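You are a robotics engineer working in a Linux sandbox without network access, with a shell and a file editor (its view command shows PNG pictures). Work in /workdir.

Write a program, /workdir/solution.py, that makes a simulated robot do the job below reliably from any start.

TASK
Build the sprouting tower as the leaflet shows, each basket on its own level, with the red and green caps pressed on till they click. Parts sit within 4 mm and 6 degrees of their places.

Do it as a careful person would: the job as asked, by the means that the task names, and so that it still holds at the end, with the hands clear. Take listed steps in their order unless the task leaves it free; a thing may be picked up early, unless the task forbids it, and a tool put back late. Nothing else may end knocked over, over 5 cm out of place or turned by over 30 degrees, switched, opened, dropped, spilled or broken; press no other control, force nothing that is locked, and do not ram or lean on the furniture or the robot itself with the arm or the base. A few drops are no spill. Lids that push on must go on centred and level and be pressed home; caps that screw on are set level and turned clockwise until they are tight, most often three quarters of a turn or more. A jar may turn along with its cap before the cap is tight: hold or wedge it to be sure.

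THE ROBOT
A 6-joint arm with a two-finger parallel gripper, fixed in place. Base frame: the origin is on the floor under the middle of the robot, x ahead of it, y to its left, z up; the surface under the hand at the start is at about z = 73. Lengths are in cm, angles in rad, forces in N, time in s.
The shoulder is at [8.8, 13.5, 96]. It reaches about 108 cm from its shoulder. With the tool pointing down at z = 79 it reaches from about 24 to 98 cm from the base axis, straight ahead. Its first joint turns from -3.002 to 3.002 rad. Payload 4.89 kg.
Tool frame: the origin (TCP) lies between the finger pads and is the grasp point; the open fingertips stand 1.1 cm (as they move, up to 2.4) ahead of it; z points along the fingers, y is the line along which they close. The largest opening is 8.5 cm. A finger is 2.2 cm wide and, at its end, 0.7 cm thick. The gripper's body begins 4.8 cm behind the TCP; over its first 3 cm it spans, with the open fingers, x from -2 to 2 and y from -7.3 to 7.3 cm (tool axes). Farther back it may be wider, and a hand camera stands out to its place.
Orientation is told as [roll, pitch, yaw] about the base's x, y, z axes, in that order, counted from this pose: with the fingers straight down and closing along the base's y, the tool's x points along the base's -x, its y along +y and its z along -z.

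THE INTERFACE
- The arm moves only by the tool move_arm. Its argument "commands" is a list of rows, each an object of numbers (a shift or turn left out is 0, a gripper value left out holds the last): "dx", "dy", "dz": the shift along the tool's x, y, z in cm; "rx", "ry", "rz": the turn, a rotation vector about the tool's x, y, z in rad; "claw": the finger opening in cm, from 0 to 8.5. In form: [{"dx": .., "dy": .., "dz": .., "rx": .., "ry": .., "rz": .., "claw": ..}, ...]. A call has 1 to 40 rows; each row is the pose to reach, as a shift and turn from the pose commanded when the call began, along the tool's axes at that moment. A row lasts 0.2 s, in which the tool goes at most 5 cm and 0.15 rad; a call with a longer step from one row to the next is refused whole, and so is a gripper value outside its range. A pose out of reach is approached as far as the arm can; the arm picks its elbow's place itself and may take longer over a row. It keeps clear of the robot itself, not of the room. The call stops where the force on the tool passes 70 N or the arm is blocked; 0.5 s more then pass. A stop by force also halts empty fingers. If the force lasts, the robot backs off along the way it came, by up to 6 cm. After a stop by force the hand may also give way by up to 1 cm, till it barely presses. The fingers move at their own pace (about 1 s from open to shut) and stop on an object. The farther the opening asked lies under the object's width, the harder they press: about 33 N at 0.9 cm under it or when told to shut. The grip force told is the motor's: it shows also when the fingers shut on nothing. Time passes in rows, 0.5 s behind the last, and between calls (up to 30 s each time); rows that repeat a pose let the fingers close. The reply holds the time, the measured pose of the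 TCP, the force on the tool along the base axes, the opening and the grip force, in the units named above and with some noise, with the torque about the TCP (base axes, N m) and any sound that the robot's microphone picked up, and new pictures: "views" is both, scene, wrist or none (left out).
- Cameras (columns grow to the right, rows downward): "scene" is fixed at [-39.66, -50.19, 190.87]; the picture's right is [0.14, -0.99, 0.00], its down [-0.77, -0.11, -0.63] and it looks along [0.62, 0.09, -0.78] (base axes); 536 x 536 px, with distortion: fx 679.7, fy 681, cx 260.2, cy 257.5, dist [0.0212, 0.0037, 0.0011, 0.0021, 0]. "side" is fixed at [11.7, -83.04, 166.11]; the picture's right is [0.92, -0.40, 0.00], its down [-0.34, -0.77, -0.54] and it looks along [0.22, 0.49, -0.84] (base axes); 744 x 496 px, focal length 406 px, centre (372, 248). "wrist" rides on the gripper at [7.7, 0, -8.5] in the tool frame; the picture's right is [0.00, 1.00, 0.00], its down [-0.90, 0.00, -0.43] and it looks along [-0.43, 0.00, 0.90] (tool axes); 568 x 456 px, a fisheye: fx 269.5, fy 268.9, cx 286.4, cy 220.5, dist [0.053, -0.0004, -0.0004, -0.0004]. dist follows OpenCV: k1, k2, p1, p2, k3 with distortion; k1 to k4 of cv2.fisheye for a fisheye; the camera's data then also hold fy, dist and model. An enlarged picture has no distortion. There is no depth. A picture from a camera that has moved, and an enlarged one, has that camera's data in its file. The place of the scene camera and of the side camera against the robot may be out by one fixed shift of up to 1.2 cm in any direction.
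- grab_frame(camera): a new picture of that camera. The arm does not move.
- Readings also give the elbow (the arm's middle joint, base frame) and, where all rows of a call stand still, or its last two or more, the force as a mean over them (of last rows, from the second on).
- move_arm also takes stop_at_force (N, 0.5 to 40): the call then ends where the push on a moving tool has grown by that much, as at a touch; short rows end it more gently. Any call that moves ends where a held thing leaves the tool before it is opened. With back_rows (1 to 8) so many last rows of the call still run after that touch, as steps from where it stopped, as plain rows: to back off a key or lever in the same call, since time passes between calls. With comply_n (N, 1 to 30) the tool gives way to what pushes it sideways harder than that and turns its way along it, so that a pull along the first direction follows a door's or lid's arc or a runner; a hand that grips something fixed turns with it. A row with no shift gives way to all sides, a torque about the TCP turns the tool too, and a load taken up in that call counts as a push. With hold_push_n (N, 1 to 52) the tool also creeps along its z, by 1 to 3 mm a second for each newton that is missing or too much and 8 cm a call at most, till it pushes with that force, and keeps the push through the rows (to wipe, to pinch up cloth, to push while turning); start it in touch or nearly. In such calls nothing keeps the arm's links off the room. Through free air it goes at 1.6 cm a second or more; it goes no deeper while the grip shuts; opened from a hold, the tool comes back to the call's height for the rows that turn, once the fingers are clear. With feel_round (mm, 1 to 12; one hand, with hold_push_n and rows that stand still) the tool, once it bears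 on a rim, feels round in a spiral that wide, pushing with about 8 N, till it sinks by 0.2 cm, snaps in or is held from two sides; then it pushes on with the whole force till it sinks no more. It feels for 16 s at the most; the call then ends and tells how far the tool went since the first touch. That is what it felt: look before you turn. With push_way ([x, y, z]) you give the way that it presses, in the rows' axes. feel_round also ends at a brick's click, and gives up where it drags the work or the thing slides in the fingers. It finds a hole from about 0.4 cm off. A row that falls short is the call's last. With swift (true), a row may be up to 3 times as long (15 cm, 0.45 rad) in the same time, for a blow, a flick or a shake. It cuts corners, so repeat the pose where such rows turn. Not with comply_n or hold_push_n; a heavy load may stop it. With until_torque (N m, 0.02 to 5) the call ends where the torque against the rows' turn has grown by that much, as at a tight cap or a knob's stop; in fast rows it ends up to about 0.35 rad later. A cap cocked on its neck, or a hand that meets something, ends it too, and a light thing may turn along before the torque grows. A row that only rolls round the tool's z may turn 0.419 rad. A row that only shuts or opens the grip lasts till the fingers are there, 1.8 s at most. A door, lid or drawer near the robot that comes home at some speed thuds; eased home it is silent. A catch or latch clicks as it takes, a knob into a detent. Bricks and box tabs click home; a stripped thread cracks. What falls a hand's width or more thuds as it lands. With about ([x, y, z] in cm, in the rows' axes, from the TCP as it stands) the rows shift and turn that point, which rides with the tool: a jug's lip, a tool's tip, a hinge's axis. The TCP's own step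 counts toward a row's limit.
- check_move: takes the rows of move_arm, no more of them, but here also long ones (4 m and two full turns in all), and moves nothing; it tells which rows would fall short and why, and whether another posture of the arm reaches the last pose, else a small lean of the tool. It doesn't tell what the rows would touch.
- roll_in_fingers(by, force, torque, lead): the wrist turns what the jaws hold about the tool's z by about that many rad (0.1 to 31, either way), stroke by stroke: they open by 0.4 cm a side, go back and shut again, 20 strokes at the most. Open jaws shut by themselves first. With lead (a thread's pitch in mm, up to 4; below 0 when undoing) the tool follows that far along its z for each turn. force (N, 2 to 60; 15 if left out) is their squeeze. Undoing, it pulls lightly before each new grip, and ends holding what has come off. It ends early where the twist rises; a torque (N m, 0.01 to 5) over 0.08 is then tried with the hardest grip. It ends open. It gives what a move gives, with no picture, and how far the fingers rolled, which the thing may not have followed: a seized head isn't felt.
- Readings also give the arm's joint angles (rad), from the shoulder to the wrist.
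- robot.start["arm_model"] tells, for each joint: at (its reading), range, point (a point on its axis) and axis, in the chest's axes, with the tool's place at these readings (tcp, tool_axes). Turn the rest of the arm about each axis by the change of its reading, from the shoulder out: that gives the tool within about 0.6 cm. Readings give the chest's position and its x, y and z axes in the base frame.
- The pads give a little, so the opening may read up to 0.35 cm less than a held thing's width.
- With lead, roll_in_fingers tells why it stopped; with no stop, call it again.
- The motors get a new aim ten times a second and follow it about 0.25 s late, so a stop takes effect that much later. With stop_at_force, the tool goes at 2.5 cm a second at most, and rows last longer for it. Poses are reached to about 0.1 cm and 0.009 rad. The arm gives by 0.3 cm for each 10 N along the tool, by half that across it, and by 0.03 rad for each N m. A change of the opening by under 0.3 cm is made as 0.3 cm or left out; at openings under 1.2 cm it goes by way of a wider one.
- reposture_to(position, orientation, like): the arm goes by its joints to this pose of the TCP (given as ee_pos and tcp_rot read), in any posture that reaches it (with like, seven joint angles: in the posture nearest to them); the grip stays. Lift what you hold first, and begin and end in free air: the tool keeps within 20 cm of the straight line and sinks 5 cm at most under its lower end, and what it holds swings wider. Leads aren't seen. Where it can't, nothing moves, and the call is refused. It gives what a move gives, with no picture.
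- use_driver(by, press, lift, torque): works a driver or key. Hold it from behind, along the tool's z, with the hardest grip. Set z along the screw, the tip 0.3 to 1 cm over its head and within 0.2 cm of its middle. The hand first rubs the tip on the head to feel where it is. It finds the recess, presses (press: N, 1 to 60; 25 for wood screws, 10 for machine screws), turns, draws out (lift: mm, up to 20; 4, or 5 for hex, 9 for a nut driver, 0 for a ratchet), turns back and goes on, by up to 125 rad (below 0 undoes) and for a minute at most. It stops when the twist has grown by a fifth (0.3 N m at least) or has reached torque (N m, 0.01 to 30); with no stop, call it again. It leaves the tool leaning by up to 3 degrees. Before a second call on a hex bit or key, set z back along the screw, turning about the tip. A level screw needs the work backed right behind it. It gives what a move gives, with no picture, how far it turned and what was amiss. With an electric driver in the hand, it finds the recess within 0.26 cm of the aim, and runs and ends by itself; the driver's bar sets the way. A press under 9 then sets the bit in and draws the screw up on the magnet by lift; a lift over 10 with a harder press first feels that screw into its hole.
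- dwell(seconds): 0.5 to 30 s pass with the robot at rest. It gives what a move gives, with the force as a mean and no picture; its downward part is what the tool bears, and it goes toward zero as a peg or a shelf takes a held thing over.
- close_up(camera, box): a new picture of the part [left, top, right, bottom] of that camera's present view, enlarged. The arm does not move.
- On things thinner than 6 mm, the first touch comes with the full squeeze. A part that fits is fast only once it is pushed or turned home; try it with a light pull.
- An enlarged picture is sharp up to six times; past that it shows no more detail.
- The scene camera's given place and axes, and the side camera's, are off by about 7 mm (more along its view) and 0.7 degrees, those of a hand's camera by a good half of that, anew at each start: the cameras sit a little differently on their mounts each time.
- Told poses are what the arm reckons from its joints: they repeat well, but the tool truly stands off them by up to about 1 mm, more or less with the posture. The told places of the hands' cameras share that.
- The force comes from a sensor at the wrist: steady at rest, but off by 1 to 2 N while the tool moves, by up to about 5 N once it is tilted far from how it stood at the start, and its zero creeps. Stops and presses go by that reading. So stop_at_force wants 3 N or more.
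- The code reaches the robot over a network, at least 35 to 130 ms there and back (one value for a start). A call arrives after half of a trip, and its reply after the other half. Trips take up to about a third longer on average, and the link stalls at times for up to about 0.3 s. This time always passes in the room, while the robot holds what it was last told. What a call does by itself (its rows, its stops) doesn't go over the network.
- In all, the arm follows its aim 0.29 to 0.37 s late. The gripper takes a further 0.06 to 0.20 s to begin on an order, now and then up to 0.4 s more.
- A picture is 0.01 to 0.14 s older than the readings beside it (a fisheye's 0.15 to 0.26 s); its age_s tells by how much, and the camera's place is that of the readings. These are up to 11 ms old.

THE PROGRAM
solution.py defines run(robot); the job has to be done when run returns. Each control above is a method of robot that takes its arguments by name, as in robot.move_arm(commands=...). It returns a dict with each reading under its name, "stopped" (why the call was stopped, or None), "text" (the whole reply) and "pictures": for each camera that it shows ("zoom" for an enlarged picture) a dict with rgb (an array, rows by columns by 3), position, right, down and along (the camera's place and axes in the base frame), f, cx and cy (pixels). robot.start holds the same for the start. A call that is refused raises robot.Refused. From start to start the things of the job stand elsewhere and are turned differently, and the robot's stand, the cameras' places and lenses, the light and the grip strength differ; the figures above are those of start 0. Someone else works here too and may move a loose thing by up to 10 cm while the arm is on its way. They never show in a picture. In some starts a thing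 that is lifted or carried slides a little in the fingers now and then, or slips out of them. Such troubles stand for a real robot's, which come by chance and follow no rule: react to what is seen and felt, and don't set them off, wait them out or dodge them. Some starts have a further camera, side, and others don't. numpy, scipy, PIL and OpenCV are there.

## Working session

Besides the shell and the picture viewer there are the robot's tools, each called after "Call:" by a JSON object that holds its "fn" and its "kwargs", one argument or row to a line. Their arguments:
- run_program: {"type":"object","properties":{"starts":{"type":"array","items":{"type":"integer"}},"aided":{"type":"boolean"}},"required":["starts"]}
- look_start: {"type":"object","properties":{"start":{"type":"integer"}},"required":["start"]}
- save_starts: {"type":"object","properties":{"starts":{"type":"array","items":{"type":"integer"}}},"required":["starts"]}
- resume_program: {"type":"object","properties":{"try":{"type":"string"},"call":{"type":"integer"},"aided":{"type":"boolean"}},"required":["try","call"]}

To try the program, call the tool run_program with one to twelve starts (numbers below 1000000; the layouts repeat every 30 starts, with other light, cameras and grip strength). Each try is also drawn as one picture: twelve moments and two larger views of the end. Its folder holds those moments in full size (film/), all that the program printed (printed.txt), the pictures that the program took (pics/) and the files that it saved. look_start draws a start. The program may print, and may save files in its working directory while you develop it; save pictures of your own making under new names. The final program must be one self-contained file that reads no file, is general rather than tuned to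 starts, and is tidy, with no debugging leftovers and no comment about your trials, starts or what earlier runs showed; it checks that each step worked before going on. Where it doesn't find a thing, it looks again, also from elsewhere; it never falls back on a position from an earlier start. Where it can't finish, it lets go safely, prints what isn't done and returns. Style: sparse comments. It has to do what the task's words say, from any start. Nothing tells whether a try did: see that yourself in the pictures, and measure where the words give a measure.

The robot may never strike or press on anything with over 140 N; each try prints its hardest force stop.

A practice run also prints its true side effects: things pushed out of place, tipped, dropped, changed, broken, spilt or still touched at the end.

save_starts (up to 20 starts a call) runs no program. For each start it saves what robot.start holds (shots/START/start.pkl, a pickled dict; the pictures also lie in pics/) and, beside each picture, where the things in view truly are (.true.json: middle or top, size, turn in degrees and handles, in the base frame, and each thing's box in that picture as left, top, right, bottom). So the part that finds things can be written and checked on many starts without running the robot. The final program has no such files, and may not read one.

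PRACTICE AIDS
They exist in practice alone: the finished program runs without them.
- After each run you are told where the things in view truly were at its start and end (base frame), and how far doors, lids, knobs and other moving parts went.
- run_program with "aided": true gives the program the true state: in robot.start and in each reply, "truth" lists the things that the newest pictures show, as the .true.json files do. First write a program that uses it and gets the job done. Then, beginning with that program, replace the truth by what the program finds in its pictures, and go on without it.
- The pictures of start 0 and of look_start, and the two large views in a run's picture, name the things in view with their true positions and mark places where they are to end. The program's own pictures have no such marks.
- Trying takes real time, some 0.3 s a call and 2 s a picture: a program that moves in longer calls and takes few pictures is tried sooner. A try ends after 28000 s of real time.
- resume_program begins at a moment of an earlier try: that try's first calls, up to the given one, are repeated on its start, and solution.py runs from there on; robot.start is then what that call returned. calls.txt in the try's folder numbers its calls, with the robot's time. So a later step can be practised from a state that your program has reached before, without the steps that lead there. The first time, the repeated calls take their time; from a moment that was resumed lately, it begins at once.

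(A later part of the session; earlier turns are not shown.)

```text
9], 'size': [1.8, 1.7, 2.4], 'yaw': -146.0, 'tilt': 90, 'foot_top_z': [72.7, 75.0]}, {'name': 'post cap', 'centre': [28.0, -77.5, 74.0], 'size': [2.0, 1.9, 2.4], 'yaw': -161.0, 'tilt': 90, 'foot_top_z': [72.7, 75.2]}]}
{'stopped': None, 'text': 'every row is in reach', 'every row is in reach': '', 'truth': [{'name': 'sprouting tower base', 'centre': [53.5, -34.4, 75.3], 'size': [17.6, 17.6, 4.7], 'yaw': 130.0, 'tilt': 0, 'foot_top_z': [73.0, 77.7]}, {'name': 'wheatgrass basket', 'centre': [38.5, -74.6, 76.3], 'size': [8.8, 8.8, 5.6], 'yaw': -135.0, 'tilt': 0, 'foot_top_z': [73.5, 79.1]}, {'name': 'long post', 'centre': [67.6, -12.4, 79.1], 'size': [1.8, 1.7, 11.2], 'yaw': -134.0, 'tilt': 0, 'foot_top_z': [73.5, 84.7]}, {'name': 'long post', 'centre': [71.6, -16.2, 79.1], 'size': [1.8, 1.7, 11.2], 'yaw': -134.0, 'tilt': 0, 'foot_top_z': [73.5, 84.7]}, {'name': 'long post', 'centre': [71.5, -8.4, 79.1], 'size': [1.8, 1.7, 11.2], 'yaw': -134.0, 'tilt': 0, 'foot_top_z': [73.5, 84.7]}, {'name': 'sprouting dish', 'centre': [84.4, -3.6, 74.6], 'size': [14.7, 13.8, 2.2], 'yaw': -134.0, 'tilt': 0, 'foot_top_z': [73.5, 75.7]}, {'name': 'red cabbage basket', 'centre': [35.4, -46.4, 76.3], 'size': [8.8, 8.8, 5.6], 'yaw': 118.0, 'tilt': 0, 'foot_top_z': [73.5, 79.1]}, {'name': 'short post', 'centre': [102.3, -14.1, 78.0], 'size': [1.8, 1.7, 9.0], 'yaw': -134.0, 'tilt': 0, 'foot_top_z': [73.5, 82.5]}, {'name': 'short post', 'centre': [98.4, -10.3, 78.0], 'size': [1.8, 1.7, 9.0], 'yaw': -134.0, 'tilt': 0, 'foot_top_z': [73.5, 82.5]}, {'name': 'short post', 'centre': [98.5, -18.0, 78.0], 'size': [1.8, 1.7, 9.0], 'yaw': -134.0, 'tilt': 0, 'foot_top_z': [73.5, 82.5]}, {'name': 'sprouting dish', 'centre': [86.0, -23.4, 74.6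], 'size': [14.7, 13.8, 2.2], 'yaw': -134.0, 'tilt': 0, 'foot_top_z': [73.5, 75.7]}, {'name': 'wheat grain basket', 'centre': [48.5, -61.7, 76.3], 'size': [8.8, 8.8, 5.6], 'yaw': -49.0, 'tilt': 0, 'foot_top_z': [73.5, 79.1]}, {'name': 'clear dome', 'centre': [25.0, -63.4, 77.7], 'size': [10.2, 10.2, 8.4], 'yaw': -118.0, 'tilt': 0, 'foot_top_z': [73.5, 81.9]}, {'name': 'siphon cap', 'centre': [43.0, -69.7, 74.4], 'size': [1.8, 1.7, 2.4], 'yaw': -136.0, 'tilt': 90, 'foot_top_z': [73.5, 75.2]}, {'name': 'siphon cap', 'centre': [56.7, -54.6, 73.9], 'size': [1.8, 1.7, 2.4], 'yaw': -146.0, 'tilt': 90, 'foot_top_z': [72.7, 75.0]}, {'name': 'post cap', 'centre': [28.0, -77.5, 74.0], 'size': [2.0, 1.9, 2.4], 'yaw': -161.0, 'tilt': 90, 'foot_top_z': [72.7, 75.2]}]}

start 4: the program ran to its end; ended at 42 s after 20 calls; force stops 0; side effects: none; picture: runs/005_start4/film.png
truly, at the start (base frame, cm): sprouting tower base middle [61.8, -28.5, 75.3], turned 54.0 degrees; wheatgrass basket middle [44.4, -69.2, 76.3], turned 120.0 degrees; long post middle [70.5, -9.2, 79.1], turned -132.0 degrees; long post middle [74.5, -12.9, 79.1], turned -132.0 degrees; long post middle [74.2, -5.1, 79.1], turned -132.0 degrees; sprouting dish middle [86.9, 0.2, 74.6], turned -132.0 degrees; red cabbage basket middle [46.6, -39.6, 76.3], turned 118.0 degrees; short post middle [105.2, -9.8, 78.0], turned -132.0 degrees; short post middle [101.1, -6.1, 78.0], turned -132.0 degrees; short post middle [101.5, -13.8, 78.0], turned -132.0 degrees; sprouting dish middle [89.2, -19.5, 74.6], turned -132.0 degrees; wheat grain basket middle [55.8, -58.6, 76.3], turned -6.0 degrees; clear dome middle [32.3, -50.6, 77.7], turned -145.0 degrees; siphon cap middle [54.5,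 -44.9, 74.4], turned -144.0 degrees; siphon cap middle [47.4, -51.9, 74.4], turned 56.0 degrees; post cap middle [44.9, -56.3, 74.5], turned -114.0 degrees
truly, at the end (base frame, cm): sprouting tower base middle [61.8, -28.5, 75.3], turned 54.0 degrees; wheatgrass basket middle [44.4, -69.2, 76.3], turned 120.0 degrees; long post middle [70.5, -9.2, 79.1], turned -132.0 degrees; long post middle [74.5, -12.9, 79.1], turned -132.0 degrees; long post middle [74.2, -5.1, 79.1], turned -132.0 degrees; sprouting dish middle [86.9, 0.2, 74.6], turned -132.0 degrees; red cabbage basket middle [46.6, -39.6, 76.3], turned 118.0 degrees; short post middle [105.2, -9.8, 78.0], turned -132.0 degrees; short post middle [101.1, -6.1, 78.0], turned -132.0 degrees; short post middle [101.5, -13.8, 78.0], turned -132.0 degrees; sprouting dish middle [89.2, -19.5, 74.6], turned -132.0 degrees; wheat grain basket middle [55.8, -58.6, 76.3], turned -6.0 degrees; clear dome middle [32.3, -50.6, 77.7], turned -145.0 degrees; siphon cap middle [54.5, -44.9, 74.4], turned -144.0 degrees; siphon cap middle [47.4, -51.9, 74.4], turned 56.0 degrees; post cap middle [44.9, -56.3, 74.5], turned -114.0 degrees
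51.9, 74.4], 'size': [1.8, 1.7, 2.4], 'yaw': 56.0, 'tilt': 90, 'foot_top_z': [73.5, 75.2]}, {'name': 'post cap', 'centre': [44.9, -56.3, 74.5], 'size': [2.0, 1.9, 2.4], 'yaw': -114.0, 'tilt': 90, 'foot_top_z': [73.5, 75.4]}]}
{'stopped': None, 'text': 'every row is in reach', 'every row is in reach': '', 'truth': [{'name': 'sprouting tower base', 'centre': [61.8, -28.5, 75.3], 'size': [17.6, 17.6, 4.7], 'yaw': 54.0, 'tilt': 0, 'foot_top_z': [73.0, 77.7]}, {'name': 'wheatgrass basket', 'centre': [44.4, -69.2, 76.3], 'size': [8.8, 8.8, 5.6], 'yaw': 120.0, 'tilt': 0, 'foot_top_z': [73.5, 79.1]}, {'name': 'long post', 'centre': [70.5, -9.2, 79.1], 'size': [1.8, 1.7, 11.2], 'yaw': -132.0, 'tilt': 0, 'foot_top_z': [73.5, 84.7]}, {'name': 'long post', 'centre': [74.5, -12.9, 79.1], 'size': [1.8, 1.7, 11.2], 'yaw': -132.0, 'tilt': 0, 'foot_top_z': [73.5, 84.7]}, {'name': 'long post', 'centre': [74.2, -5.1, 79.1], 'size': [1.8, 1.7, 11.2], 'yaw': -132.0, 'tilt': 0, 'foot_top_z': [73.5, 84.7]}, {'name': 'sprouting dish', 'centre': [86.9, 0.2, 74.6], 'size': [14.7, 13.8, 2.2], 'yaw': -132.0, 'tilt': 0, 'foot_top_z': [73.5, 75.7]}, {'name': 'red cabbage basket', 'centre': [46.6, -39.6, 76.3], 'size': [8.8, 8.8, 5.6], 'yaw': 118.0, 'tilt': 0, 'foot_top_z': [73.5, 79.1]}, {'name': 'short post', 'centre': [105.2, -9.8, 78.0], 'size': [1.8, 1.7, 9.0], 'yaw': -132.0, 'tilt': 0, 'foot_top_z': [73.5, 82.5]}, {'name': 'short post', 'centre': [101.1, -6.1, 78.0], 'size': [1.8, 1.7, 9.0], 'yaw': -132.0, 'tilt': 0, 'foot_top_z': [73.5, 82.5]}, {'name': 'short post', 'centre': [101.5, -13.8, 78.0], 'size': [1.8, 1.7, 9.0], 'yaw': -132.0, 'tilt': 0, 'foot_top_z': [73.5, 82.5]}, {'name': 'sprouting dish', 'centre': [89.2, -19.5, 74.6], 'size': [14.7, 13.8, 2.2], 'yaw': -132.0, 'tilt': 0, 'foot_top_z':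 [73.5, 75.7]}, {'name': 'wheat grain basket', 'centre': [55.8, -58.6, 76.3], 'size': [8.8, 8.8, 5.6], 'yaw': -6.0, 'tilt': 0, 'foot_top_z': [73.5, 79.1]}, {'name': 'clear dome', 'centre': [32.3, -50.6, 77.7], 'size': [10.2, 10.2, 8.4], 'yaw': -145.0, 'tilt': 0, 'foot_top_z': [73.5, 81.9]}, {'name': 'siphon cap', 'centre': [54.5, -44.9, 74.4], 'size': [1.8, 1.7, 2.4], 'yaw': -144.0, 'tilt': 90, 'foot_top_z': [73.5, 75.2]}, {'name': 'siphon cap', 'centre': [47.4, -51.9, 74.4], 'size': [1.8, 1.7, 2.4], 'yaw': 56.0, 'tilt': 90, 'foot_top_z': [73.5, 75.2]}, {'name': 'post cap', 'centre': [44.9, -56.3, 74.5], 'size': [2.0, 1.9, 2.4], 'yaw': -114.0, 'tilt': 90, 'foot_top_z': [73.5, 75.4]}]}

start 7: the program ran to its end; ended at 37 s after 20 calls; force stops 0; side effects: none; picture: runs/005_start7/film.png
truly, at the start (base frame, cm): sprouting tower base middle [37.1, -22.6, 75.3], turned -139.0 degrees; wheatgrass basket middle [22.4, -61.8, 76.3], turned 129.0 degrees; long post middle [47.3, -2.9, 79.1], turned -135.0 degrees; long post middle [51.2, -6.8, 79.1], turned -135.0 degrees; long post middle [51.2, 1.0, 79.1], turned -135.0 degrees; sprouting dish middle [64.1, 5.7, 74.6], turned -135.0 degrees; red cabbage basket middle [16.5, -35.4, 76.3], turned 7.0 degrees; short post middle [81.9, -5.0, 78.0], turned -135.0 degrees; short post middle [78.0, -1.2, 78.0], turned -135.0 degrees; short post middle [78.0, -8.9, 78.0], turned -135.0 degrees; sprouting dish middle [65.0, -14.8, 74.6], turned -135.0 degrees; wheat grain basket middle [31.7, -51.2, 76.3], turned -131.0 degrees; clear dome middle [2.9, -52.8, 77.7], turned 180.0 degrees; siphon cap middle [23.7, -47.8, 74.4], turned 33.0 degrees; siphon cap middle [8.7, -44.0, 74.4], turned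 167.0 degrees; post cap middle [17.0, -47.9, 74.5], turned 104.0 degrees
truly, at the end (base frame, cm): sprouting tower base middle [37.1, -22.6, 75.3], turned -139.0 degrees; wheatgrass basket middle [22.4, -61.8, 76.3], turned 129.0 degrees; long post middle [47.3, -2.9, 79.1], turned -135.0 degrees; long post middle [51.2, -6.8, 79.1], turned -135.0 degrees; long post middle [51.2, 1.0, 79.1], turned -135.0 degrees; sprouting dish middle [64.1, 5.7, 74.6], turned -135.0 degrees; red cabbage basket middle [16.5, -35.4, 76.3], turned 7.0 degrees; short post middle [81.9, -5.0, 78.0], turned -135.0 degrees; short post middle [78.0, -1.2, 78.0], turned -135.0 degrees; short post middle [78.0, -8.9, 78.0], turned -135.0 degrees; sprouting dish middle [65.0, -14.8, 74.6], turned -135.0 degrees; wheat grain basket middle [31.7, -51.2, 76.3], turned -131.0 degrees; clear dome middle [2.9, -52.8, 77.7], turned 180.0 degrees; siphon cap middle [23.7, -47.8, 74.4], turned 33.0 degrees; siphon cap middle [8.7, -44.0, 74.4], turned 167.0 degrees; post cap middle [17.0, -47.9, 74.5], turned 104.0 degrees
: [8.7, -44.0, 74.4], 'size': [1.8, 1.7, 2.4], 'yaw': 167.0, 'tilt': 90, 'foot_top_z': [73.5, 75.2]}, {'name': 'post cap', 'centre': [17.0, -47.9, 74.5], 'size': [2.0, 1.9, 2.4], 'yaw': 104.0, 'tilt': 90, 'foot_top_z': [73.5, 75.4]}]}
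{'stopped': None, 'text': 'every row is in reach', 'every row is in reach': '', 'truth': [{'name': 'sprouting tower base', 'centre': [37.1, -22.6, 75.3], 'size': [17.6, 17.6, 4.7], 'yaw': -139.0, 'tilt': 0, 'foot_top_z': [73.0, 77.7]}, {'name': 'wheatgrass basket', 'centre': [22.4, -61.8, 76.3], 'size': [8.8, 8.8, 5.6], 'yaw': 129.0, 'tilt': 0, 'foot_top_z': [73.5, 79.1]}, {'name': 'long post', 'centre': [47.3, -2.9, 79.1], 'size': [1.8, 1.7, 11.2], 'yaw': -135.0, 'tilt': 0, 'foot_top_z': [73.5, 84.7]}, {'name': 'long post', 'centre': [51.2, -6.8, 79.1], 'size': [1.8, 1.7, 11.2], 'yaw': -135.0, 'tilt': 0, 'foot_top_z': [73.5, 84.7]}, {'name': 'long post', 'centre': [51.2, 1.0, 79.1], 'size': [1.8, 1.7, 11.2], 'yaw': -135.0, 'tilt': 0, 'foot_top_z': [73.5, 84.7]}, {'name': 'sprouting dish', 'centre': [64.1, 5.7, 74.6], 'size': [14.7, 13.8, 2.2], 'yaw': -135.0, 'tilt': 0, 'foot_top_z': [73.5, 75.7]}, {'name': 'red cabbage basket', 'centre': [16.5, -35.4, 76.3], 'size': [8.8, 8.8, 5.6], 'yaw': 7.0, 'tilt': 0, 'foot_top_z': [73.5, 79.1]}, {'name': 'short post', 'centre': [81.9, -5.0, 78.0], 'size': [1.8, 1.7, 9.0], 'yaw': -135.0, 'tilt': 0, 'foot_top_z': [73.5, 82.5]}, {'name': 'short post', 'centre': [78.0, -1.2, 78.0], 'size': [1.8, 1.7, 9.0], 'yaw': -135.0, 'tilt': 0, 'foot_top_z': [73.5, 82.5]}, {'name': 'short post', 'centre': [78.0, -8.9, 78.0], 'size': [1.8, 1.7, 9.0], 'yaw': -135.0, 'tilt': 0, 'foot_top_z': [73.5, 82.5]}, {'name': 'sprouting dish', 'centre': [65.0, -14.8, 74.6], 'size': [14.7, 13.8, 2.2], 'yaw': -135.0, 'tilt': 0, 'foot_top_z': [73.5, 75.7]}, {'name': 'wheat grain basket', 'centre': [31.7, -51.2, 76.3], 'size': [8.8, 8.8, 5.6], 'yaw': -131.0, 'tilt': 0, 'foot_top_z': [73.5, 79.1]}, {'name': 'clear dome', 'centre': [2.9, -52.8, 77.7], 'size': [10.2, 10.2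, 8.4], 'yaw': 180.0, 'tilt': 0, 'foot_top_z': [73.5, 81.9]}, {'name': 'siphon cap', 'centre': [23.7, -47.8, 74.4], 'size': [1.8, 1.7, 2.4], 'yaw': 33.0, 'tilt': 90, 'foot_top_z': [73.5, 75.2]}, {'name': 'siphon cap', 'centre': [8.7, -44.0, 74.4], 'size': [1.8, 1.7, 2.4], 'yaw': 167.0, 'tilt': 90, 'foot_top_z': [73.5, 75.2]}, {'name': 'post cap', 'centre': [17.0, -47.9, 74.5], 'size': [2.0, 1.9, 2.4], 'yaw': 104.0, 'tilt': 90, 'foot_top_z': [73.5, 75.4]}]}

start 10: the program ran to its end; ended at 40 s after 20 calls; force stops 0; side effects: none; picture: runs/005_start10/film.png
truly, at the start (base frame, cm): sprouting tower base middle [52.3, -28.2, 75.3], turned 44.0 degrees; wheatgrass basket middle [35.0, -71.1, 76.3], turned -135.0 degrees; long post middle [59.4, -12.4, 79.1], turned -136.0 degrees; long post middle [63.2, -16.4, 79.1], turned -136.0 degrees; long post middle [63.4, -8.6, 79.1], turned -136.0 degrees; sprouting dish middle [75.4, -1.3, 74.6], turned -126.0 degrees; red cabbage basket middle [33.2, -43.1, 76.3], turned -135.0 degrees; short post middle [94.0, -15.1, 78.0], turned -136.0 degrees; short post middle [90.2, -11.1, 78.0], turned -136.0 degrees; short post middle [90.1, -18.9, 78.0], turned -136.0 degrees; sprouting dish middle [77.5, -23.9, 74.6], turned -136.0 degrees; wheat grain basket middle [48.1, -58.0, 76.3], turned -135.0 degrees; clear dome middle [20.9, -56.2, 77.7], turned -135.0 degrees; siphon cap middle [39.1, -47.2, 74.4], turned 109.0 degrees; siphon cap middle [39.5, -61.4, 74.4], turned -75.0 degrees; post cap middle [31.3, -61.5, 74.5], turned -147.0 degrees
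truly, at the end (base frame, cm): sprouting tower base middle [52.3, -28.2, 75.3], turned 44.0 degrees; wheatgrass basket middle [35.0, -71.1, 76.3], turned -135.0 degrees; long post middle [59.4, -12.4, 79.1], turned -136.0 degrees; long post middle [63.2, -16.4, 79.1], turned -136.0 degrees; long post middle [63.4, -8.6, 79.1], turned -136.0 degrees; sprouting dish middle [75.4, -1.3, 74.6], turned -126.0 degrees; red cabbage basket middle [33.2, -43.1, 76.3], turned -135.0 degrees; short post middle [94.0, -15.1, 78.0], turned -136.0 degrees; short post middle [90.2, -11.1, 78.0], turned -136.0 degrees; short post middle [90.1, -18.9, 78.0], turned -136.0 degrees; sprouting dish middle [77.5, -23.9, 74.6], turned -136.0 degrees; wheat grain basket middle [48.1, -58.0, 76.3], turned -135.0 degrees; clear dome middle [20.9, -56.2, 77.7], turned -135.0 degrees; siphon cap middle [39.1, -47.2, 74.4], turned 109.0 degrees; siphon cap middle [39.5, -61.4, 74.4], turned -75.0 degrees; post cap middle [31.3, -61.5, 74.5], turned -147.0 degrees
74.4], 'size': [1.8, 1.7, 2.4], 'yaw': -75.0, 'tilt': 90, 'foot_top_z': [73.5, 75.2]}, {'name': 'post cap', 'centre': [31.3, -61.5, 74.5], 'size': [2.0, 1.9, 2.4], 'yaw': -147.0, 'tilt': 90, 'foot_top_z': [73.5, 75.4]}]}
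{'stopped': None, 'text': 'every row is in reach', 'every row is in reach': '', 'truth': [{'name': 'sprouting tower base', 'centre': [52.3, -28.2, 75.3], 'size': [17.6, 17.6, 4.7], 'yaw': 44.0, 'tilt': 0, 'foot_top_z': [73.0, 77.7]}, {'name': 'wheatgrass basket', 'centre': [35.0, -71.1, 76.3], 'size': [8.8, 8.8, 5.6], 'yaw': -135.0, 'tilt': 0, 'foot_top_z': [73.5, 79.1]}, {'name': 'long post', 'centre': [59.4, -12.4, 79.1], 'size': [1.8, 1.7, 11.2], 'yaw': -136.0, 'tilt': 0, 'foot_top_z': [73.5, 84.7]}, {'name': 'long post', 'centre': [63.2, -16.4, 79.1], 'size': [1.8, 1.7, 11.2], 'yaw': -136.0, 'tilt': 0, 'foot_top_z': [73.5, 84.7]}, {'name': 'long post', 'centre': [63.4, -8.6, 79.1], 'size': [1.8, 1.7, 11.2], 'yaw': -136.0, 'tilt': 0, 'foot_top_z': [73.5, 84.7]}, {'name': 'sprouting dish', 'centre': [75.4, -1.3, 74.6], 'size': [14.7, 13.8, 2.2], 'yaw': -126.0, 'tilt': 0, 'foot_top_z': [73.5, 75.7]}, {'name': 'red cabbage basket', 'centre': [33.2, -43.1, 76.3], 'size': [8.8, 8.8, 5.6], 'yaw': -135.0, 'tilt': 0, 'foot_top_z': [73.5, 79.1]}, {'name': 'short post', 'centre': [94.0, -15.1, 78.0], 'size': [1.8, 1.7, 9.0], 'yaw': -136.0, 'tilt': 0, 'foot_top_z': [73.5, 82.5]}, {'name': 'short post', 'centre': [90.2, -11.1, 78.0], 'size': [1.8, 1.7, 9.0], 'yaw': -136.0, 'tilt': 0, 'foot_top_z': [73.5, 82.5]}, {'name': 'short post', 'centre': [90.1, -18.9, 78.0], 'size': [1.8, 1.7, 9.0], 'yaw': -136.0, 'tilt': 0, 'foot_top_z': [73.5, 82.5]}, {'name': 'sprouting dish', 'centre': [77.5, -23.9, 74.6], 'size': [14.7, 13.8, 2.2], 'yaw': -136.0, 'tilt': 0, 'foot_top_z': [73.5, 75.7]}, {'name': 'wheat grain basket', 'centre': [48.1, -58.0, 76.3], 'size': [8.8, 8.8, 5.6], 'yaw': -135.0, 'tilt': 0, 'foot_top_z': [73.5, 79.1]}, {'name': 'clear dome', 'centre': [20.9, -56.2, 77.7], 'size':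 [10.2, 10.2, 8.4], 'yaw': -135.0, 'tilt': 0, 'foot_top_z': [73.5, 81.9]}, {'name': 'siphon cap', 'centre': [39.1, -47.2, 74.4], 'size': [1.8, 1.7, 2.4], 'yaw': 109.0, 'tilt': 90, 'foot_top_z': [73.5, 75.2]}, {'name': 'siphon cap', 'centre': [39.5, -61.4, 74.4], 'size': [1.8, 1.7, 2.4], 'yaw': -75.0, 'tilt': 90, 'foot_top_z': [73.5, 75.2]}, {'name': 'post cap', 'centre': [31.3, -61.5, 74.5], 'size': [2.0, 1.9, 2.4], 'yaw': -147.0, 'tilt': 90, 'foot_top_z': [73.5, 75.4]}]}

start 13: the program ran to its end; ended at 39 s after 20 calls; force stops 0; side effects: none; picture: runs/005_start13/film.png
truly, at the start (base frame, cm): sprouting tower base middle [48.6, -28.3, 75.3], turned 172.0 degrees; wheatgrass basket middle [31.2, -63.4, 76.3], turned -62.0 degrees; long post middle [53.8, -4.8, 79.1], turned -133.0 degrees; long post middle [57.8, -8.6, 79.1], turned -133.0 degrees; long post middle [57.6, -0.8, 79.1], turned -133.0 degrees; sprouting dish middle [70.4, 4.3, 74.6], turned -133.0 degrees; red cabbage basket middle [25.5, -38.2, 76.3], turned 74.0 degrees; short post middle [88.5, -5.9, 78.0], turned -133.0 degrees; short post middle [84.5, -2.1, 78.0], turned -133.0 degrees; short post middle [84.7, -9.9, 78.0], turned -133.0 degrees; sprouting dish middle [72.4, -15.4, 74.6], turned -133.0 degrees; wheat grain basket middle [41.0, -50.9, 76.3], turned -135.0 degrees; clear dome middle [13.8, -49.1, 77.7], turned -135.0 degrees; siphon cap middle [33.0, -45.0, 74.4], turned -123.0 degrees; siphon cap middle [21.8, -46.3, 74.4], turned 63.0 degrees; post cap middle [24.0, -51.2, 74.5], turned 12.0 degrees
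truly, at the end (base frame, cm): sprouting tower base middle [48.6, -28.3, 75.3], turned 172.0 degrees; wheatgrass basket middle [31.2, -63.4, 76.3], turned -62.0 degrees; long post middle [53.8, -4.8, 79.1], turned -133.0 degrees; long post middle [57.8, -8.6, 79.1], turned -133.0 degrees; long post middle [57.6, -0.8, 79.1], turned -133.0 degrees; sprouting dish middle [70.4, 4.3, 74.6], turned -133.0 degrees; red cabbage basket middle [25.5, -38.2, 76.3], turned 74.0 degrees; short post middle [88.5, -5.9, 78.0], turned -133.0 degrees; short post middle [84.5, -2.1, 78.0], turned -133.0 degrees; short post middle [84.7, -9.9, 78.0], turned -133.0 degrees; sprouting dish middle [72.4, -15.4, 74.6], turned -133.0 degrees; wheat grain basket middle [41.0, -50.9, 76.3], turned -135.0 degrees; clear dome middle [13.8, -49.1, 77.7], turned -135.0 degrees; siphon cap middle [33.0, -45.0, 74.4], turned -123.0 degrees; siphon cap middle [21.8, -46.3, 74.4], turned 63.0 degrees; post cap middle [24.0, -51.2, 74.5], turned 12.0 degrees
21.8, -46.3, 74.4], 'size': [1.8, 1.7, 2.4], 'yaw': 63.0, 'tilt': 90, 'foot_top_z': [73.5, 75.2]}, {'name': 'post cap', 'centre': [24.0, -51.2, 74.5], 'size': [2.0, 1.9, 2.4], 'yaw': 12.0, 'tilt': 90, 'foot_top_z': [73.5, 75.4]}]}
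{'stopped': None, 'text': 'every row is in reach', 'every row is in reach': '', 'truth': [{'name': 'sprouting tower base', 'centre': [48.6, -28.3, 75.3], 'size': [17.6, 17.6, 4.7], 'yaw': 172.0, 'tilt': 0, 'foot_top_z': [73.0, 77.7]}, {'name': 'wheatgrass basket', 'centre': [31.2, -63.4, 76.3], 'size': [8.8, 8.8, 5.6], 'yaw': -62.0, 'tilt': 0, 'foot_top_z': [73.5, 79.1]}, {'name': 'long post', 'centre': [53.8, -4.8, 79.1], 'size': [1.8, 1.7, 11.2], 'yaw': -133.0, 'tilt': 0, 'foot_top_z': [73.5, 84.7]}, {'name': 'long post', 'centre': [57.8, -8.6, 79.1], 'size': [1.8, 1.7, 11.2], 'yaw': -133.0, 'tilt': 0, 'foot_top_z': [73.5, 84.7]}, {'name': 'long post', 'centre': [57.6, -0.8, 79.1], 'size': [1.8, 1.7, 11.2], 'yaw': -133.0, 'tilt': 0, 'foot_top_z': [73.5, 84.7]}, {'name': 'sprouting dish', 'centre': [70.4, 4.3, 74.6], 'size': [14.7, 13.8, 2.2], 'yaw': -133.0, 'tilt': 0, 'foot_top_z': [73.5, 75.7]}, {'name': 'red cabbage basket', 'centre': [25.5, -38.2, 76.3], 'size': [8.8, 8.8, 5.6], 'yaw': 74.0, 'tilt': 0, 'foot_top_z': [73.5, 79.1]}, {'name': 'short post', 'centre': [88.5, -5.9, 78.0], 'size': [1.8, 1.7, 9.0], 'yaw': -133.0, 'tilt': 0, 'foot_top_z': [73.5, 82.5]}, {'name': 'short post', 'centre': [84.5, -2.1, 78.0], 'size': [1.8, 1.7, 9.0], 'yaw': -133.0, 'tilt': 0, 'foot_top_z': [73.5, 82.5]}, {'name': 'short post', 'centre': [84.7, -9.9, 78.0], 'size': [1.8, 1.7, 9.0], 'yaw': -133.0, 'tilt': 0, 'foot_top_z': [73.5, 82.5]}, {'name': 'sprouting dish', 'centre': [72.4, -15.4, 74.6], 'size': [14.7, 13.8, 2.2], 'yaw': -133.0, 'tilt': 0, 'foot_top_z': [73.5, 75.7]}, {'name': 'wheat grain basket', 'centre': [41.0, -50.9, 76.3], 'size': [8.8, 8.8, 5.6], 'yaw': -135.0, 'tilt': 0, 'foot_top_z': [73.5, 79.1]}, {'name': 'clear dome', 'centre': [13.8, -49.1, 77.7], 'size': [10.2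, 10.2, 8.4], 'yaw': -135.0, 'tilt': 0, 'foot_top_z': [73.5, 81.9]}, {'name': 'siphon cap', 'centre': [33.0, -45.0, 74.4], 'size': [1.8, 1.7, 2.4], 'yaw': -123.0, 'tilt': 90, 'foot_top_z': [73.5, 75.2]}, {'name': 'siphon cap', 'centre': [21.8, -46.3, 74.4], 'size': [1.8, 1.7, 2.4], 'yaw': 63.0, 'tilt': 90, 'foot_top_z': [73.5, 75.2]}, {'name': 'post cap', 'centre': [24.0, -51.2, 74.5], 'size': [2.0, 1.9, 2.4], 'yaw': 12.0, 'tilt': 90, 'foot_top_z': [73.5, 75.4]}]}

start 16: the program ran to its end; ended at 40 s after 20 calls; force stops 0; side effects: none; picture: runs/005_start16/film.png
truly, at the start (base frame, cm): sprouting tower base middle [52.2, -40.2, 75.3], turned 138.0 degrees; wheatgrass basket middle [31.5, -75.1, 76.3], turned -131.0 degrees; long post middle [57.3, -17.0, 79.1], turned -130.0 degrees; long post middle [61.5, -20.5, 79.1], turned -130.0 degrees; long post middle [60.8, -12.8, 79.1], turned -130.0 degrees; sprouting dish middle [73.2, -6.9, 74.6], turned -130.0 degrees; red cabbage basket middle [24.2, -47.8, 76.3], turned -93.0 degrees; short post middle [92.0, -15.9, 78.0], turned -130.0 degrees; short post middle [87.7, -12.4, 78.0], turned -130.0 degrees; short post middle [88.5, -20.1, 78.0], turned -130.0 degrees; sprouting dish middle [76.5, -26.4, 74.6], turned -130.0 degrees; wheat grain basket middle [43.7, -61.1, 76.3], turned -131.0 degrees; clear dome middle [16.4, -61.2, 77.7], turned -131.0 degrees; siphon cap middle [27.8, -66.2, 74.4], turned 145.0 degrees; siphon cap middle [31.7, -63.2, 74.4], turned 171.0 degrees; post cap middle [42.1, -68.8, 74.5], turned -33.0 degrees
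truly, at the end (base frame, cm): sprouting tower base middle [52.2, -40.2, 75.3], turned 138.0 degrees; wheatgrass basket middle [31.5, -75.1, 76.3], turned -131.0 degrees; long post middle [57.3, -17.0, 79.1], turned -130.0 degrees; long post middle [61.5, -20.5, 79.1], turned -130.0 degrees; long post middle [60.8, -12.8, 79.1], turned -130.0 degrees; sprouting dish middle [73.2, -6.9, 74.6], turned -130.0 degrees; red cabbage basket middle [24.2, -47.8, 76.3], turned -93.0 degrees; short post middle [92.0, -15.9, 78.0], turned -130.0 degrees; short post middle [87.7, -12.4, 78.0], turned -130.0 degrees; short post middle [88.5, -20.1, 78.0], turned -130.0 degrees; sprouting dish middle [76.5, -26.4, 74.6], turned -130.0 degrees; wheat grain basket middle [43.7, -61.1, 76.3], turned -131.0 degrees; clear dome middle [16.4, -61.2, 77.7], turned -131.0 degrees; siphon cap middle [27.8, -66.2, 74.4], turned 145.0 degrees; siphon cap middle [31.7, -63.2, 74.4], turned 171.0 degrees; post cap middle [42.1, -68.8, 74.5], turned -33.0 degrees
 74.4], 'size': [1.8, 1.7, 2.4], 'yaw': 171.0, 'tilt': 90, 'foot_top_z': [73.5, 75.2]}, {'name': 'post cap', 'centre': [42.1, -68.8, 74.5], 'size': [2.0, 1.9, 2.4], 'yaw': -33.0, 'tilt': 90, 'foot_top_z': [73.5, 75.4]}]}
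{'stopped': None, 'text': 'every row is in reach', 'every row is in reach': '', 'truth': [{'name': 'sprouting tower base', 'centre': [52.2, -40.2, 75.3], 'size': [17.6, 17.6, 4.7], 'yaw': 138.0, 'tilt': 0, 'foot_top_z': [73.0, 77.7]}, {'name': 'wheatgrass basket', 'centre': [31.5, -75.1, 76.3], 'size': [8.8, 8.8, 5.6], 'yaw': -131.0, 'tilt': 0, 'foot_top_z': [73.5, 79.1]}, {'name': 'long post', 'centre': [57.3, -17.0, 79.1], 'size': [1.8, 1.7, 11.2], 'yaw': -130.0, 'tilt': 0, 'foot_top_z': [73.5, 84.7]}, {'name': 'long post', 'centre': [61.5, -20.5, 79.1], 'size': [1.8, 1.7, 11.2], 'yaw': -130.0, 'tilt': 0, 'foot_top_z': [73.5, 84.7]}, {'name': 'long post', 'centre': [60.8, -12.8, 79.1], 'size': [1.8, 1.7, 11.2], 'yaw': -130.0, 'tilt': 0, 'foot_top_z': [73.5, 84.7]}, {'name': 'sprouting dish', 'centre': [73.2, -6.9, 74.6], 'size': [14.7, 13.8, 2.2], 'yaw': -130.0, 'tilt': 0, 'foot_top_z': [73.5, 75.7]}, {'name': 'red cabbage basket', 'centre': [24.2, -47.8, 76.3], 'size': [8.8, 8.8, 5.6], 'yaw': -93.0, 'tilt': 0, 'foot_top_z': [73.5, 79.1]}, {'name': 'short post', 'centre': [92.0, -15.9, 78.0], 'size': [1.8, 1.7, 9.0], 'yaw': -130.0, 'tilt': 0, 'foot_top_z': [73.5, 82.5]}, {'name': 'short post', 'centre': [87.7, -12.4, 78.0], 'size': [1.8, 1.7, 9.0], 'yaw': -130.0, 'tilt': 0, 'foot_top_z': [73.5, 82.5]}, {'name': 'short post', 'centre': [88.5, -20.1, 78.0], 'size': [1.8, 1.7, 9.0], 'yaw': -130.0, 'tilt': 0, 'foot_top_z': [73.5, 82.5]}, {'name': 'sprouting dish', 'centre': [76.5, -26.4, 74.6], 'size': [14.7, 13.8, 2.2], 'yaw': -130.0, 'tilt': 0, 'foot_top_z': [73.5, 75.7]}, {'name': 'wheat grain basket', 'centre': [43.7, -61.1, 76.3], 'size': [8.8, 8.8, 5.6], 'yaw': -131.0, 'tilt': 0, 'foot_top_z': [73.5, 79.1]}, {'name': 'clear dome', 'centre': [16.4, -61.2, 77.7], 'size':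 [10.2, 10.2, 8.4], 'yaw': -131.0, 'tilt': 0, 'foot_top_z': [73.5, 81.9]}, {'name': 'siphon cap', 'centre': [27.8, -66.2, 74.4], 'size': [1.8, 1.7, 2.4], 'yaw': 145.0, 'tilt': 90, 'foot_top_z': [73.5, 75.2]}, {'name': 'siphon cap', 'centre': [31.7, -63.2, 74.4], 'size': [1.8, 1.7, 2.4], 'yaw': 171.0, 'tilt': 90, 'foot_top_z': [73.5, 75.2]}, {'name': 'post cap', 'centre': [42.1, -68.8, 74.5], 'size': [2.0, 1.9, 2.4], 'yaw': -33.0, 'tilt': 90, 'foot_top_z': [73.5, 75.4]}]}

start 17: the program ran to its end; ended at 38 s after 20 calls; force stops 0; side effects: none; picture: runs/005_start17/film.png
truly, at the start (base frame, cm): sprouting tower base middle [53.1, -22.7, 75.3], turned 57.0 degrees; wheatgrass basket middle [31.5, -60.5, 76.3], turned -135.0 degrees; long post middle [57.9, 1.1, 79.1], turned -142.0 degrees; long post middle [61.2, -3.3, 79.1], turned -142.0 degrees; long post middle [62.2, 4.5, 79.1], turned -142.0 degrees; sprouting dish middle [75.6, 7.6, 74.6], turned -142.0 degrees; red cabbage basket middle [29.7, -32.5, 76.3], turned -135.0 degrees; short post middle [92.0, -5.3, 78.0], turned -142.0 degrees; short post middle [88.6, -0.9, 78.0], turned -142.0 degrees; short post middle [87.7, -8.6, 78.0], turned -142.0 degrees; sprouting dish middle [74.6, -12.3, 74.6], turned -142.0 degrees; wheat grain basket middle [44.5, -47.4, 76.3], turned -135.0 degrees; clear dome middle [15.3, -46.3, 77.7], turned -47.0 degrees; siphon cap middle [32.1, -42.4, 74.4], turned -83.0 degrees; siphon cap middle [36.8, -50.5, 74.4], turned 36.0 degrees; post cap middle [22.9, -59.4, 74.5], turned 42.0 degrees
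truly, at the end (base frame, cm): sprouting tower base middle [53.1, -22.7, 75.3], turned 57.0 degrees; wheatgrass basket middle [31.5, -60.5, 76.3], turned -135.0 degrees; long post middle [57.9, 1.1, 79.1], turned -142.0 degrees; long post middle [61.2, -3.3, 79.1], turned -142.0 degrees; long post middle [62.2, 4.5, 79.1], turned -142.0 degrees; sprouting dish middle [75.6, 7.6, 74.6], turned -142.0 degrees; red cabbage basket middle [29.7, -32.5, 76.3], turned -135.0 degrees; short post middle [92.0, -5.3, 78.0], turned -142.0 degrees; short post middle [88.6, -0.9, 78.0], turned -142.0 degrees; short post middle [87.7, -8.6, 78.0], turned -142.0 degrees; sprouting dish middle [74.6, -12.3, 74.6], turned -142.0 degrees; wheat grain basket middle [44.5, -47.4, 76.3], turned -135.0 degrees; clear dome middle [15.3, -46.3, 77.7], turned -47.0 degrees; siphon cap middle [32.1, -42.4, 74.4], turned -83.0 degrees; siphon cap middle [36.8, -50.5, 74.4], turned 36.0 degrees; post cap middle [22.9, -59.4, 74.5], turned 42.0 degrees
 [36.8, -50.5, 74.4], 'size': [1.8, 1.7, 2.4], 'yaw': 36.0, 'tilt': 90, 'foot_top_z': [73.5, 75.2]}, {'name': 'post cap', 'centre': [22.9, -59.4, 74.5], 'size': [2.0, 1.9, 2.4], 'yaw': 42.0, 'tilt': 90, 'foot_top_z': [73.5, 75.4]}]}
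{'stopped': None, 'text': 'every row is in reach', 'every row is in reach': '', 'truth': [{'name': 'sprouting tower base', 'centre': [53.1, -22.7, 75.3], 'size': [17.6, 17.6, 4.7], 'yaw': 57.0, 'tilt': 0, 'foot_top_z': [73.0, 77.7]}, {'name': 'wheatgrass basket', 'centre': [31.5, -60.5, 76.3], 'size': [8.8, 8.8, 5.6], 'yaw': -135.0, 'tilt': 0, 'foot_top_z': [73.5, 79.1]}, {'name': 'long post', 'centre': [57.9, 1.1, 79.1], 'size': [1.8, 1.7, 11.2], 'yaw': -142.0, 'tilt': 0, 'foot_top_z': [73.5, 84.7]}, {'name': 'long post', 'centre': [61.2, -3.3, 79.1], 'size': [1.8, 1.7, 11.2], 'yaw': -142.0, 'tilt': 0, 'foot_top_z': [73.5, 84.7]}, {'name': 'long post', 'centre': [62.2, 4.5, 79.1], 'size': [1.8, 1.7, 11.2], 'yaw': -142.0, 'tilt': 0, 'foot_top_z': [73.5, 84.7]}, {'name': 'sprouting dish', 'centre': [75.6, 7.6, 74.6], 'size': [14.7, 13.8, 2.2], 'yaw': -142.0, 'tilt': 0, 'foot_top_z': [73.5, 75.7]}, {'name': 'red cabbage basket', 'centre': [29.7, -32.5, 76.3], 'size': [8.8, 8.8, 5.6], 'yaw': -135.0, 'tilt': 0, 'foot_top_z': [73.5, 79.1]}, {'name': 'short post', 'centre': [92.0, -5.3, 78.0], 'size': [1.8, 1.7, 9.0], 'yaw': -142.0, 'tilt': 0, 'foot_top_z': [73.5, 82.5]}, {'name': 'short post', 'centre': [88.6, -0.9, 78.0], 'size': [1.8, 1.7, 9.0], 'yaw': -142.0, 'tilt': 0, 'foot_top_z': [73.5, 82.5]}, {'name': 'short post', 'centre': [87.7, -8.6, 78.0], 'size': [1.8, 1.7, 9.0], 'yaw': -142.0, 'tilt': 0, 'foot_top_z': [73.5, 82.5]}, {'name': 'sprouting dish', 'centre': [74.6, -12.3, 74.6], 'size': [14.7, 13.8, 2.2], 'yaw': -142.0, 'tilt': 0, 'foot_top_z': [73.5, 75.7]}, {'name': 'wheat grain basket', 'centre': [44.5, -47.4, 76.3], 'size': [8.8, 8.8, 5.6], 'yaw': -135.0, 'tilt': 0, 'foot_top_z': [73.5, 79.1]}, {'name': 'clear dome', 'centre': [15.3, -46.3, 77.7], 'size': [10.2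, 10.2, 8.4], 'yaw': -47.0, 'tilt': 0, 'foot_top_z': [73.5, 81.9]}, {'name': 'siphon cap', 'centre': [32.1, -42.4, 74.4], 'size': [1.8, 1.7, 2.4], 'yaw': -83.0, 'tilt': 90, 'foot_top_z': [73.5, 75.2]}, {'name': 'siphon cap', 'centre': [36.8, -50.5, 74.4], 'size': [1.8, 1.7, 2.4], 'yaw': 36.0, 'tilt': 90, 'foot_top_z': [73.5, 75.2]}, {'name': 'post cap', 'centre': [22.9, -59.4, 74.5], 'size': [2.0, 1.9, 2.4], 'yaw': 42.0, 'tilt': 90, 'foot_top_z': [73.5, 75.4]}]}

start 18: the program ran to its end; ended at 38 s after 20 calls; force stops 0; side effects: none; picture: runs/005_start18/film.png
truly, at the start (base frame, cm): sprouting tower base middle [52.9, -21.4, 75.3], turned -122.0 degrees; wheatgrass basket middle [35.0, -56.9, 76.3], turned -135.0 degrees; long post middle [58.7, 2.0, 79.1], turned -134.0 degrees; long post middle [62.6, -1.8, 79.1], turned -134.0 degrees; long post middle [62.5, 6.0, 79.1], turned -134.0 degrees; sprouting dish middle [75.3, 11.0, 74.6], turned -134.0 degrees; red cabbage basket middle [33.2, -29.0, 76.3], turned -135.0 degrees; short post middle [93.3, 0.7, 78.0], turned -134.0 degrees; short post middle [89.4, 4.5, 78.0], turned -134.0 degrees; short post middle [89.5, -3.3, 78.0], turned -134.0 degrees; sprouting dish middle [77.7, -11.2, 74.6], turned 138.0 degrees; wheat grain basket middle [48.1, -43.8, 76.3], turned -135.0 degrees; clear dome middle [27.2, -44.5, 77.7], turned -139.0 degrees; siphon cap middle [44.1, -34.5, 74.4], turned 51.0 degrees; siphon cap middle [26.4, -55.8, 74.4], turned -134.0 degrees; post cap middle [25.1, -31.0, 74.5], turned 158.0 degrees
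truly, at the end (base frame, cm): sprouting tower base middle [52.9, -21.4, 75.3], turned -122.0 degrees; wheatgrass basket middle [35.0, -56.9, 76.3], turned -135.0 degrees; long post middle [58.7, 2.0, 79.1], turned -134.0 degrees; long post middle [62.6, -1.8, 79.1], turned -134.0 degrees; long post middle [62.5, 6.0, 79.1], turned -134.0 degrees; sprouting dish middle [75.3, 11.0, 74.6], turned -134.0 degrees; red cabbage basket middle [33.2, -29.0, 76.3], turned -135.0 degrees; short post middle [93.3, 0.7, 78.0], turned -134.0 degrees; short post middle [89.4, 4.5, 78.0], turned -134.0 degrees; short post middle [89.5, -3.3, 78.0], turned -134.0 degrees; sprouting dish middle [77.7, -11.2, 74.6], turned 138.0 degrees; wheat grain basket middle [48.1, -43.8, 76.3], turned -135.0 degrees; clear dome middle [27.2, -44.5, 77.7], turned -139.0 degrees; siphon cap middle [44.1, -34.5, 74.4], turned 51.0 degrees; siphon cap middle [26.4, -55.8, 74.4], turned -134.0 degrees; post cap middle [25.1, -31.0, 74.5], turned 158.0 degrees
, -55.8, 74.4], 'size': [1.8, 1.7, 2.4], 'yaw': -134.0, 'tilt': 90, 'foot_top_z': [73.5, 75.2]}, {'name': 'post cap', 'centre': [25.1, -31.0, 74.5], 'size': [2.0, 1.9, 2.4], 'yaw': 158.0, 'tilt': 90, 'foot_top_z': [73.5, 75.4]}]}
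{'stopped': None, 'text': 'every row is in reach', 'every row is in reach': '', 'truth': [{'name': 'sprouting tower base', 'centre': [52.9, -21.4, 75.3], 'size': [17.6, 17.6, 4.7], 'yaw': -122.0, 'tilt': 0, 'foot_top_z': [73.0, 77.7]}, {'name': 'wheatgrass basket', 'centre': [35.0, -56.9, 76.3], 'size': [8.8, 8.8, 5.6], 'yaw': -135.0, 'tilt': 0, 'foot_top_z': [73.5, 79.1]}, {'name': 'long post', 'centre': [58.7, 2.0, 79.1], 'size': [1.8, 1.7, 11.2], 'yaw': -134.0, 'tilt': 0, 'foot_top_z': [73.5, 84.7]}, {'name': 'long post', 'centre': [62.6, -1.8, 79.1], 'size': [1.8, 1.7, 11.2], 'yaw': -134.0, 'tilt': 0, 'foot_top_z': [73.5, 84.7]}, {'name': 'long post', 'centre': [62.5, 6.0, 79.1], 'size': [1.8, 1.7, 11.2], 'yaw': -134.0, 'tilt': 0, 'foot_top_z': [73.5, 84.7]}, {'name': 'sprouting dish', 'centre': [75.3, 11.0, 74.6], 'size': [14.7, 13.8, 2.2], 'yaw': -134.0, 'tilt': 0, 'foot_top_z': [73.5, 75.7]}, {'name': 'red cabbage basket', 'centre': [33.2, -29.0, 76.3], 'size': [8.8, 8.8, 5.6], 'yaw': -135.0, 'tilt': 0, 'foot_top_z': [73.5, 79.1]}, {'name': 'short post', 'centre': [93.3, 0.7, 78.0], 'size': [1.8, 1.7, 9.0], 'yaw': -134.0, 'tilt': 0, 'foot_top_z': [73.5, 82.5]}, {'name': 'short post', 'centre': [89.4, 4.5, 78.0], 'size': [1.8, 1.7, 9.0], 'yaw': -134.0, 'tilt': 0, 'foot_top_z': [73.5, 82.5]}, {'name': 'short post', 'centre': [89.5, -3.3, 78.0], 'size': [1.8, 1.7, 9.0], 'yaw': -134.0, 'tilt': 0, 'foot_top_z': [73.5, 82.5]}, {'name': 'sprouting dish', 'centre': [77.7, -11.2, 74.6], 'size': [14.7, 13.8, 2.2], 'yaw': 138.0, 'tilt': 0, 'foot_top_z': [73.5, 75.7]}, {'name': 'wheat grain basket', 'centre': [48.1, -43.8, 76.3], 'size': [8.8, 8.8, 5.6], 'yaw': -135.0, 'tilt': 0, 'foot_top_z': [73.5, 79.1]}, {'name': 'clear dome', 'centre': [27.2, -44.5, 77.7], 'size': [10.2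, 10.2, 8.4], 'yaw': -139.0, 'tilt': 0, 'foot_top_z': [73.5, 81.9]}, {'name': 'siphon cap', 'centre': [44.1, -34.5, 74.4], 'size': [1.8, 1.7, 2.4], 'yaw': 51.0, 'tilt': 90, 'foot_top_z': [73.5, 75.2]}, {'name': 'siphon cap', 'centre': [26.4, -55.8, 74.4], 'size': [1.8, 1.7, 2.4], 'yaw': -134.0, 'tilt': 90, 'foot_top_z': [73.5, 75.2]}, {'name': 'post cap', 'centre': [25.1, -31.0, 74.5], 'size': [2.0, 1.9, 2.4], 'yaw': 158.0, 'tilt': 90, 'foot_top_z': [73.5, 75.4]}]}

start 2: the program ran to its end; ended at 39 s after 20 calls; force stops 0; side effects: none; picture: runs/005_start2/film.png
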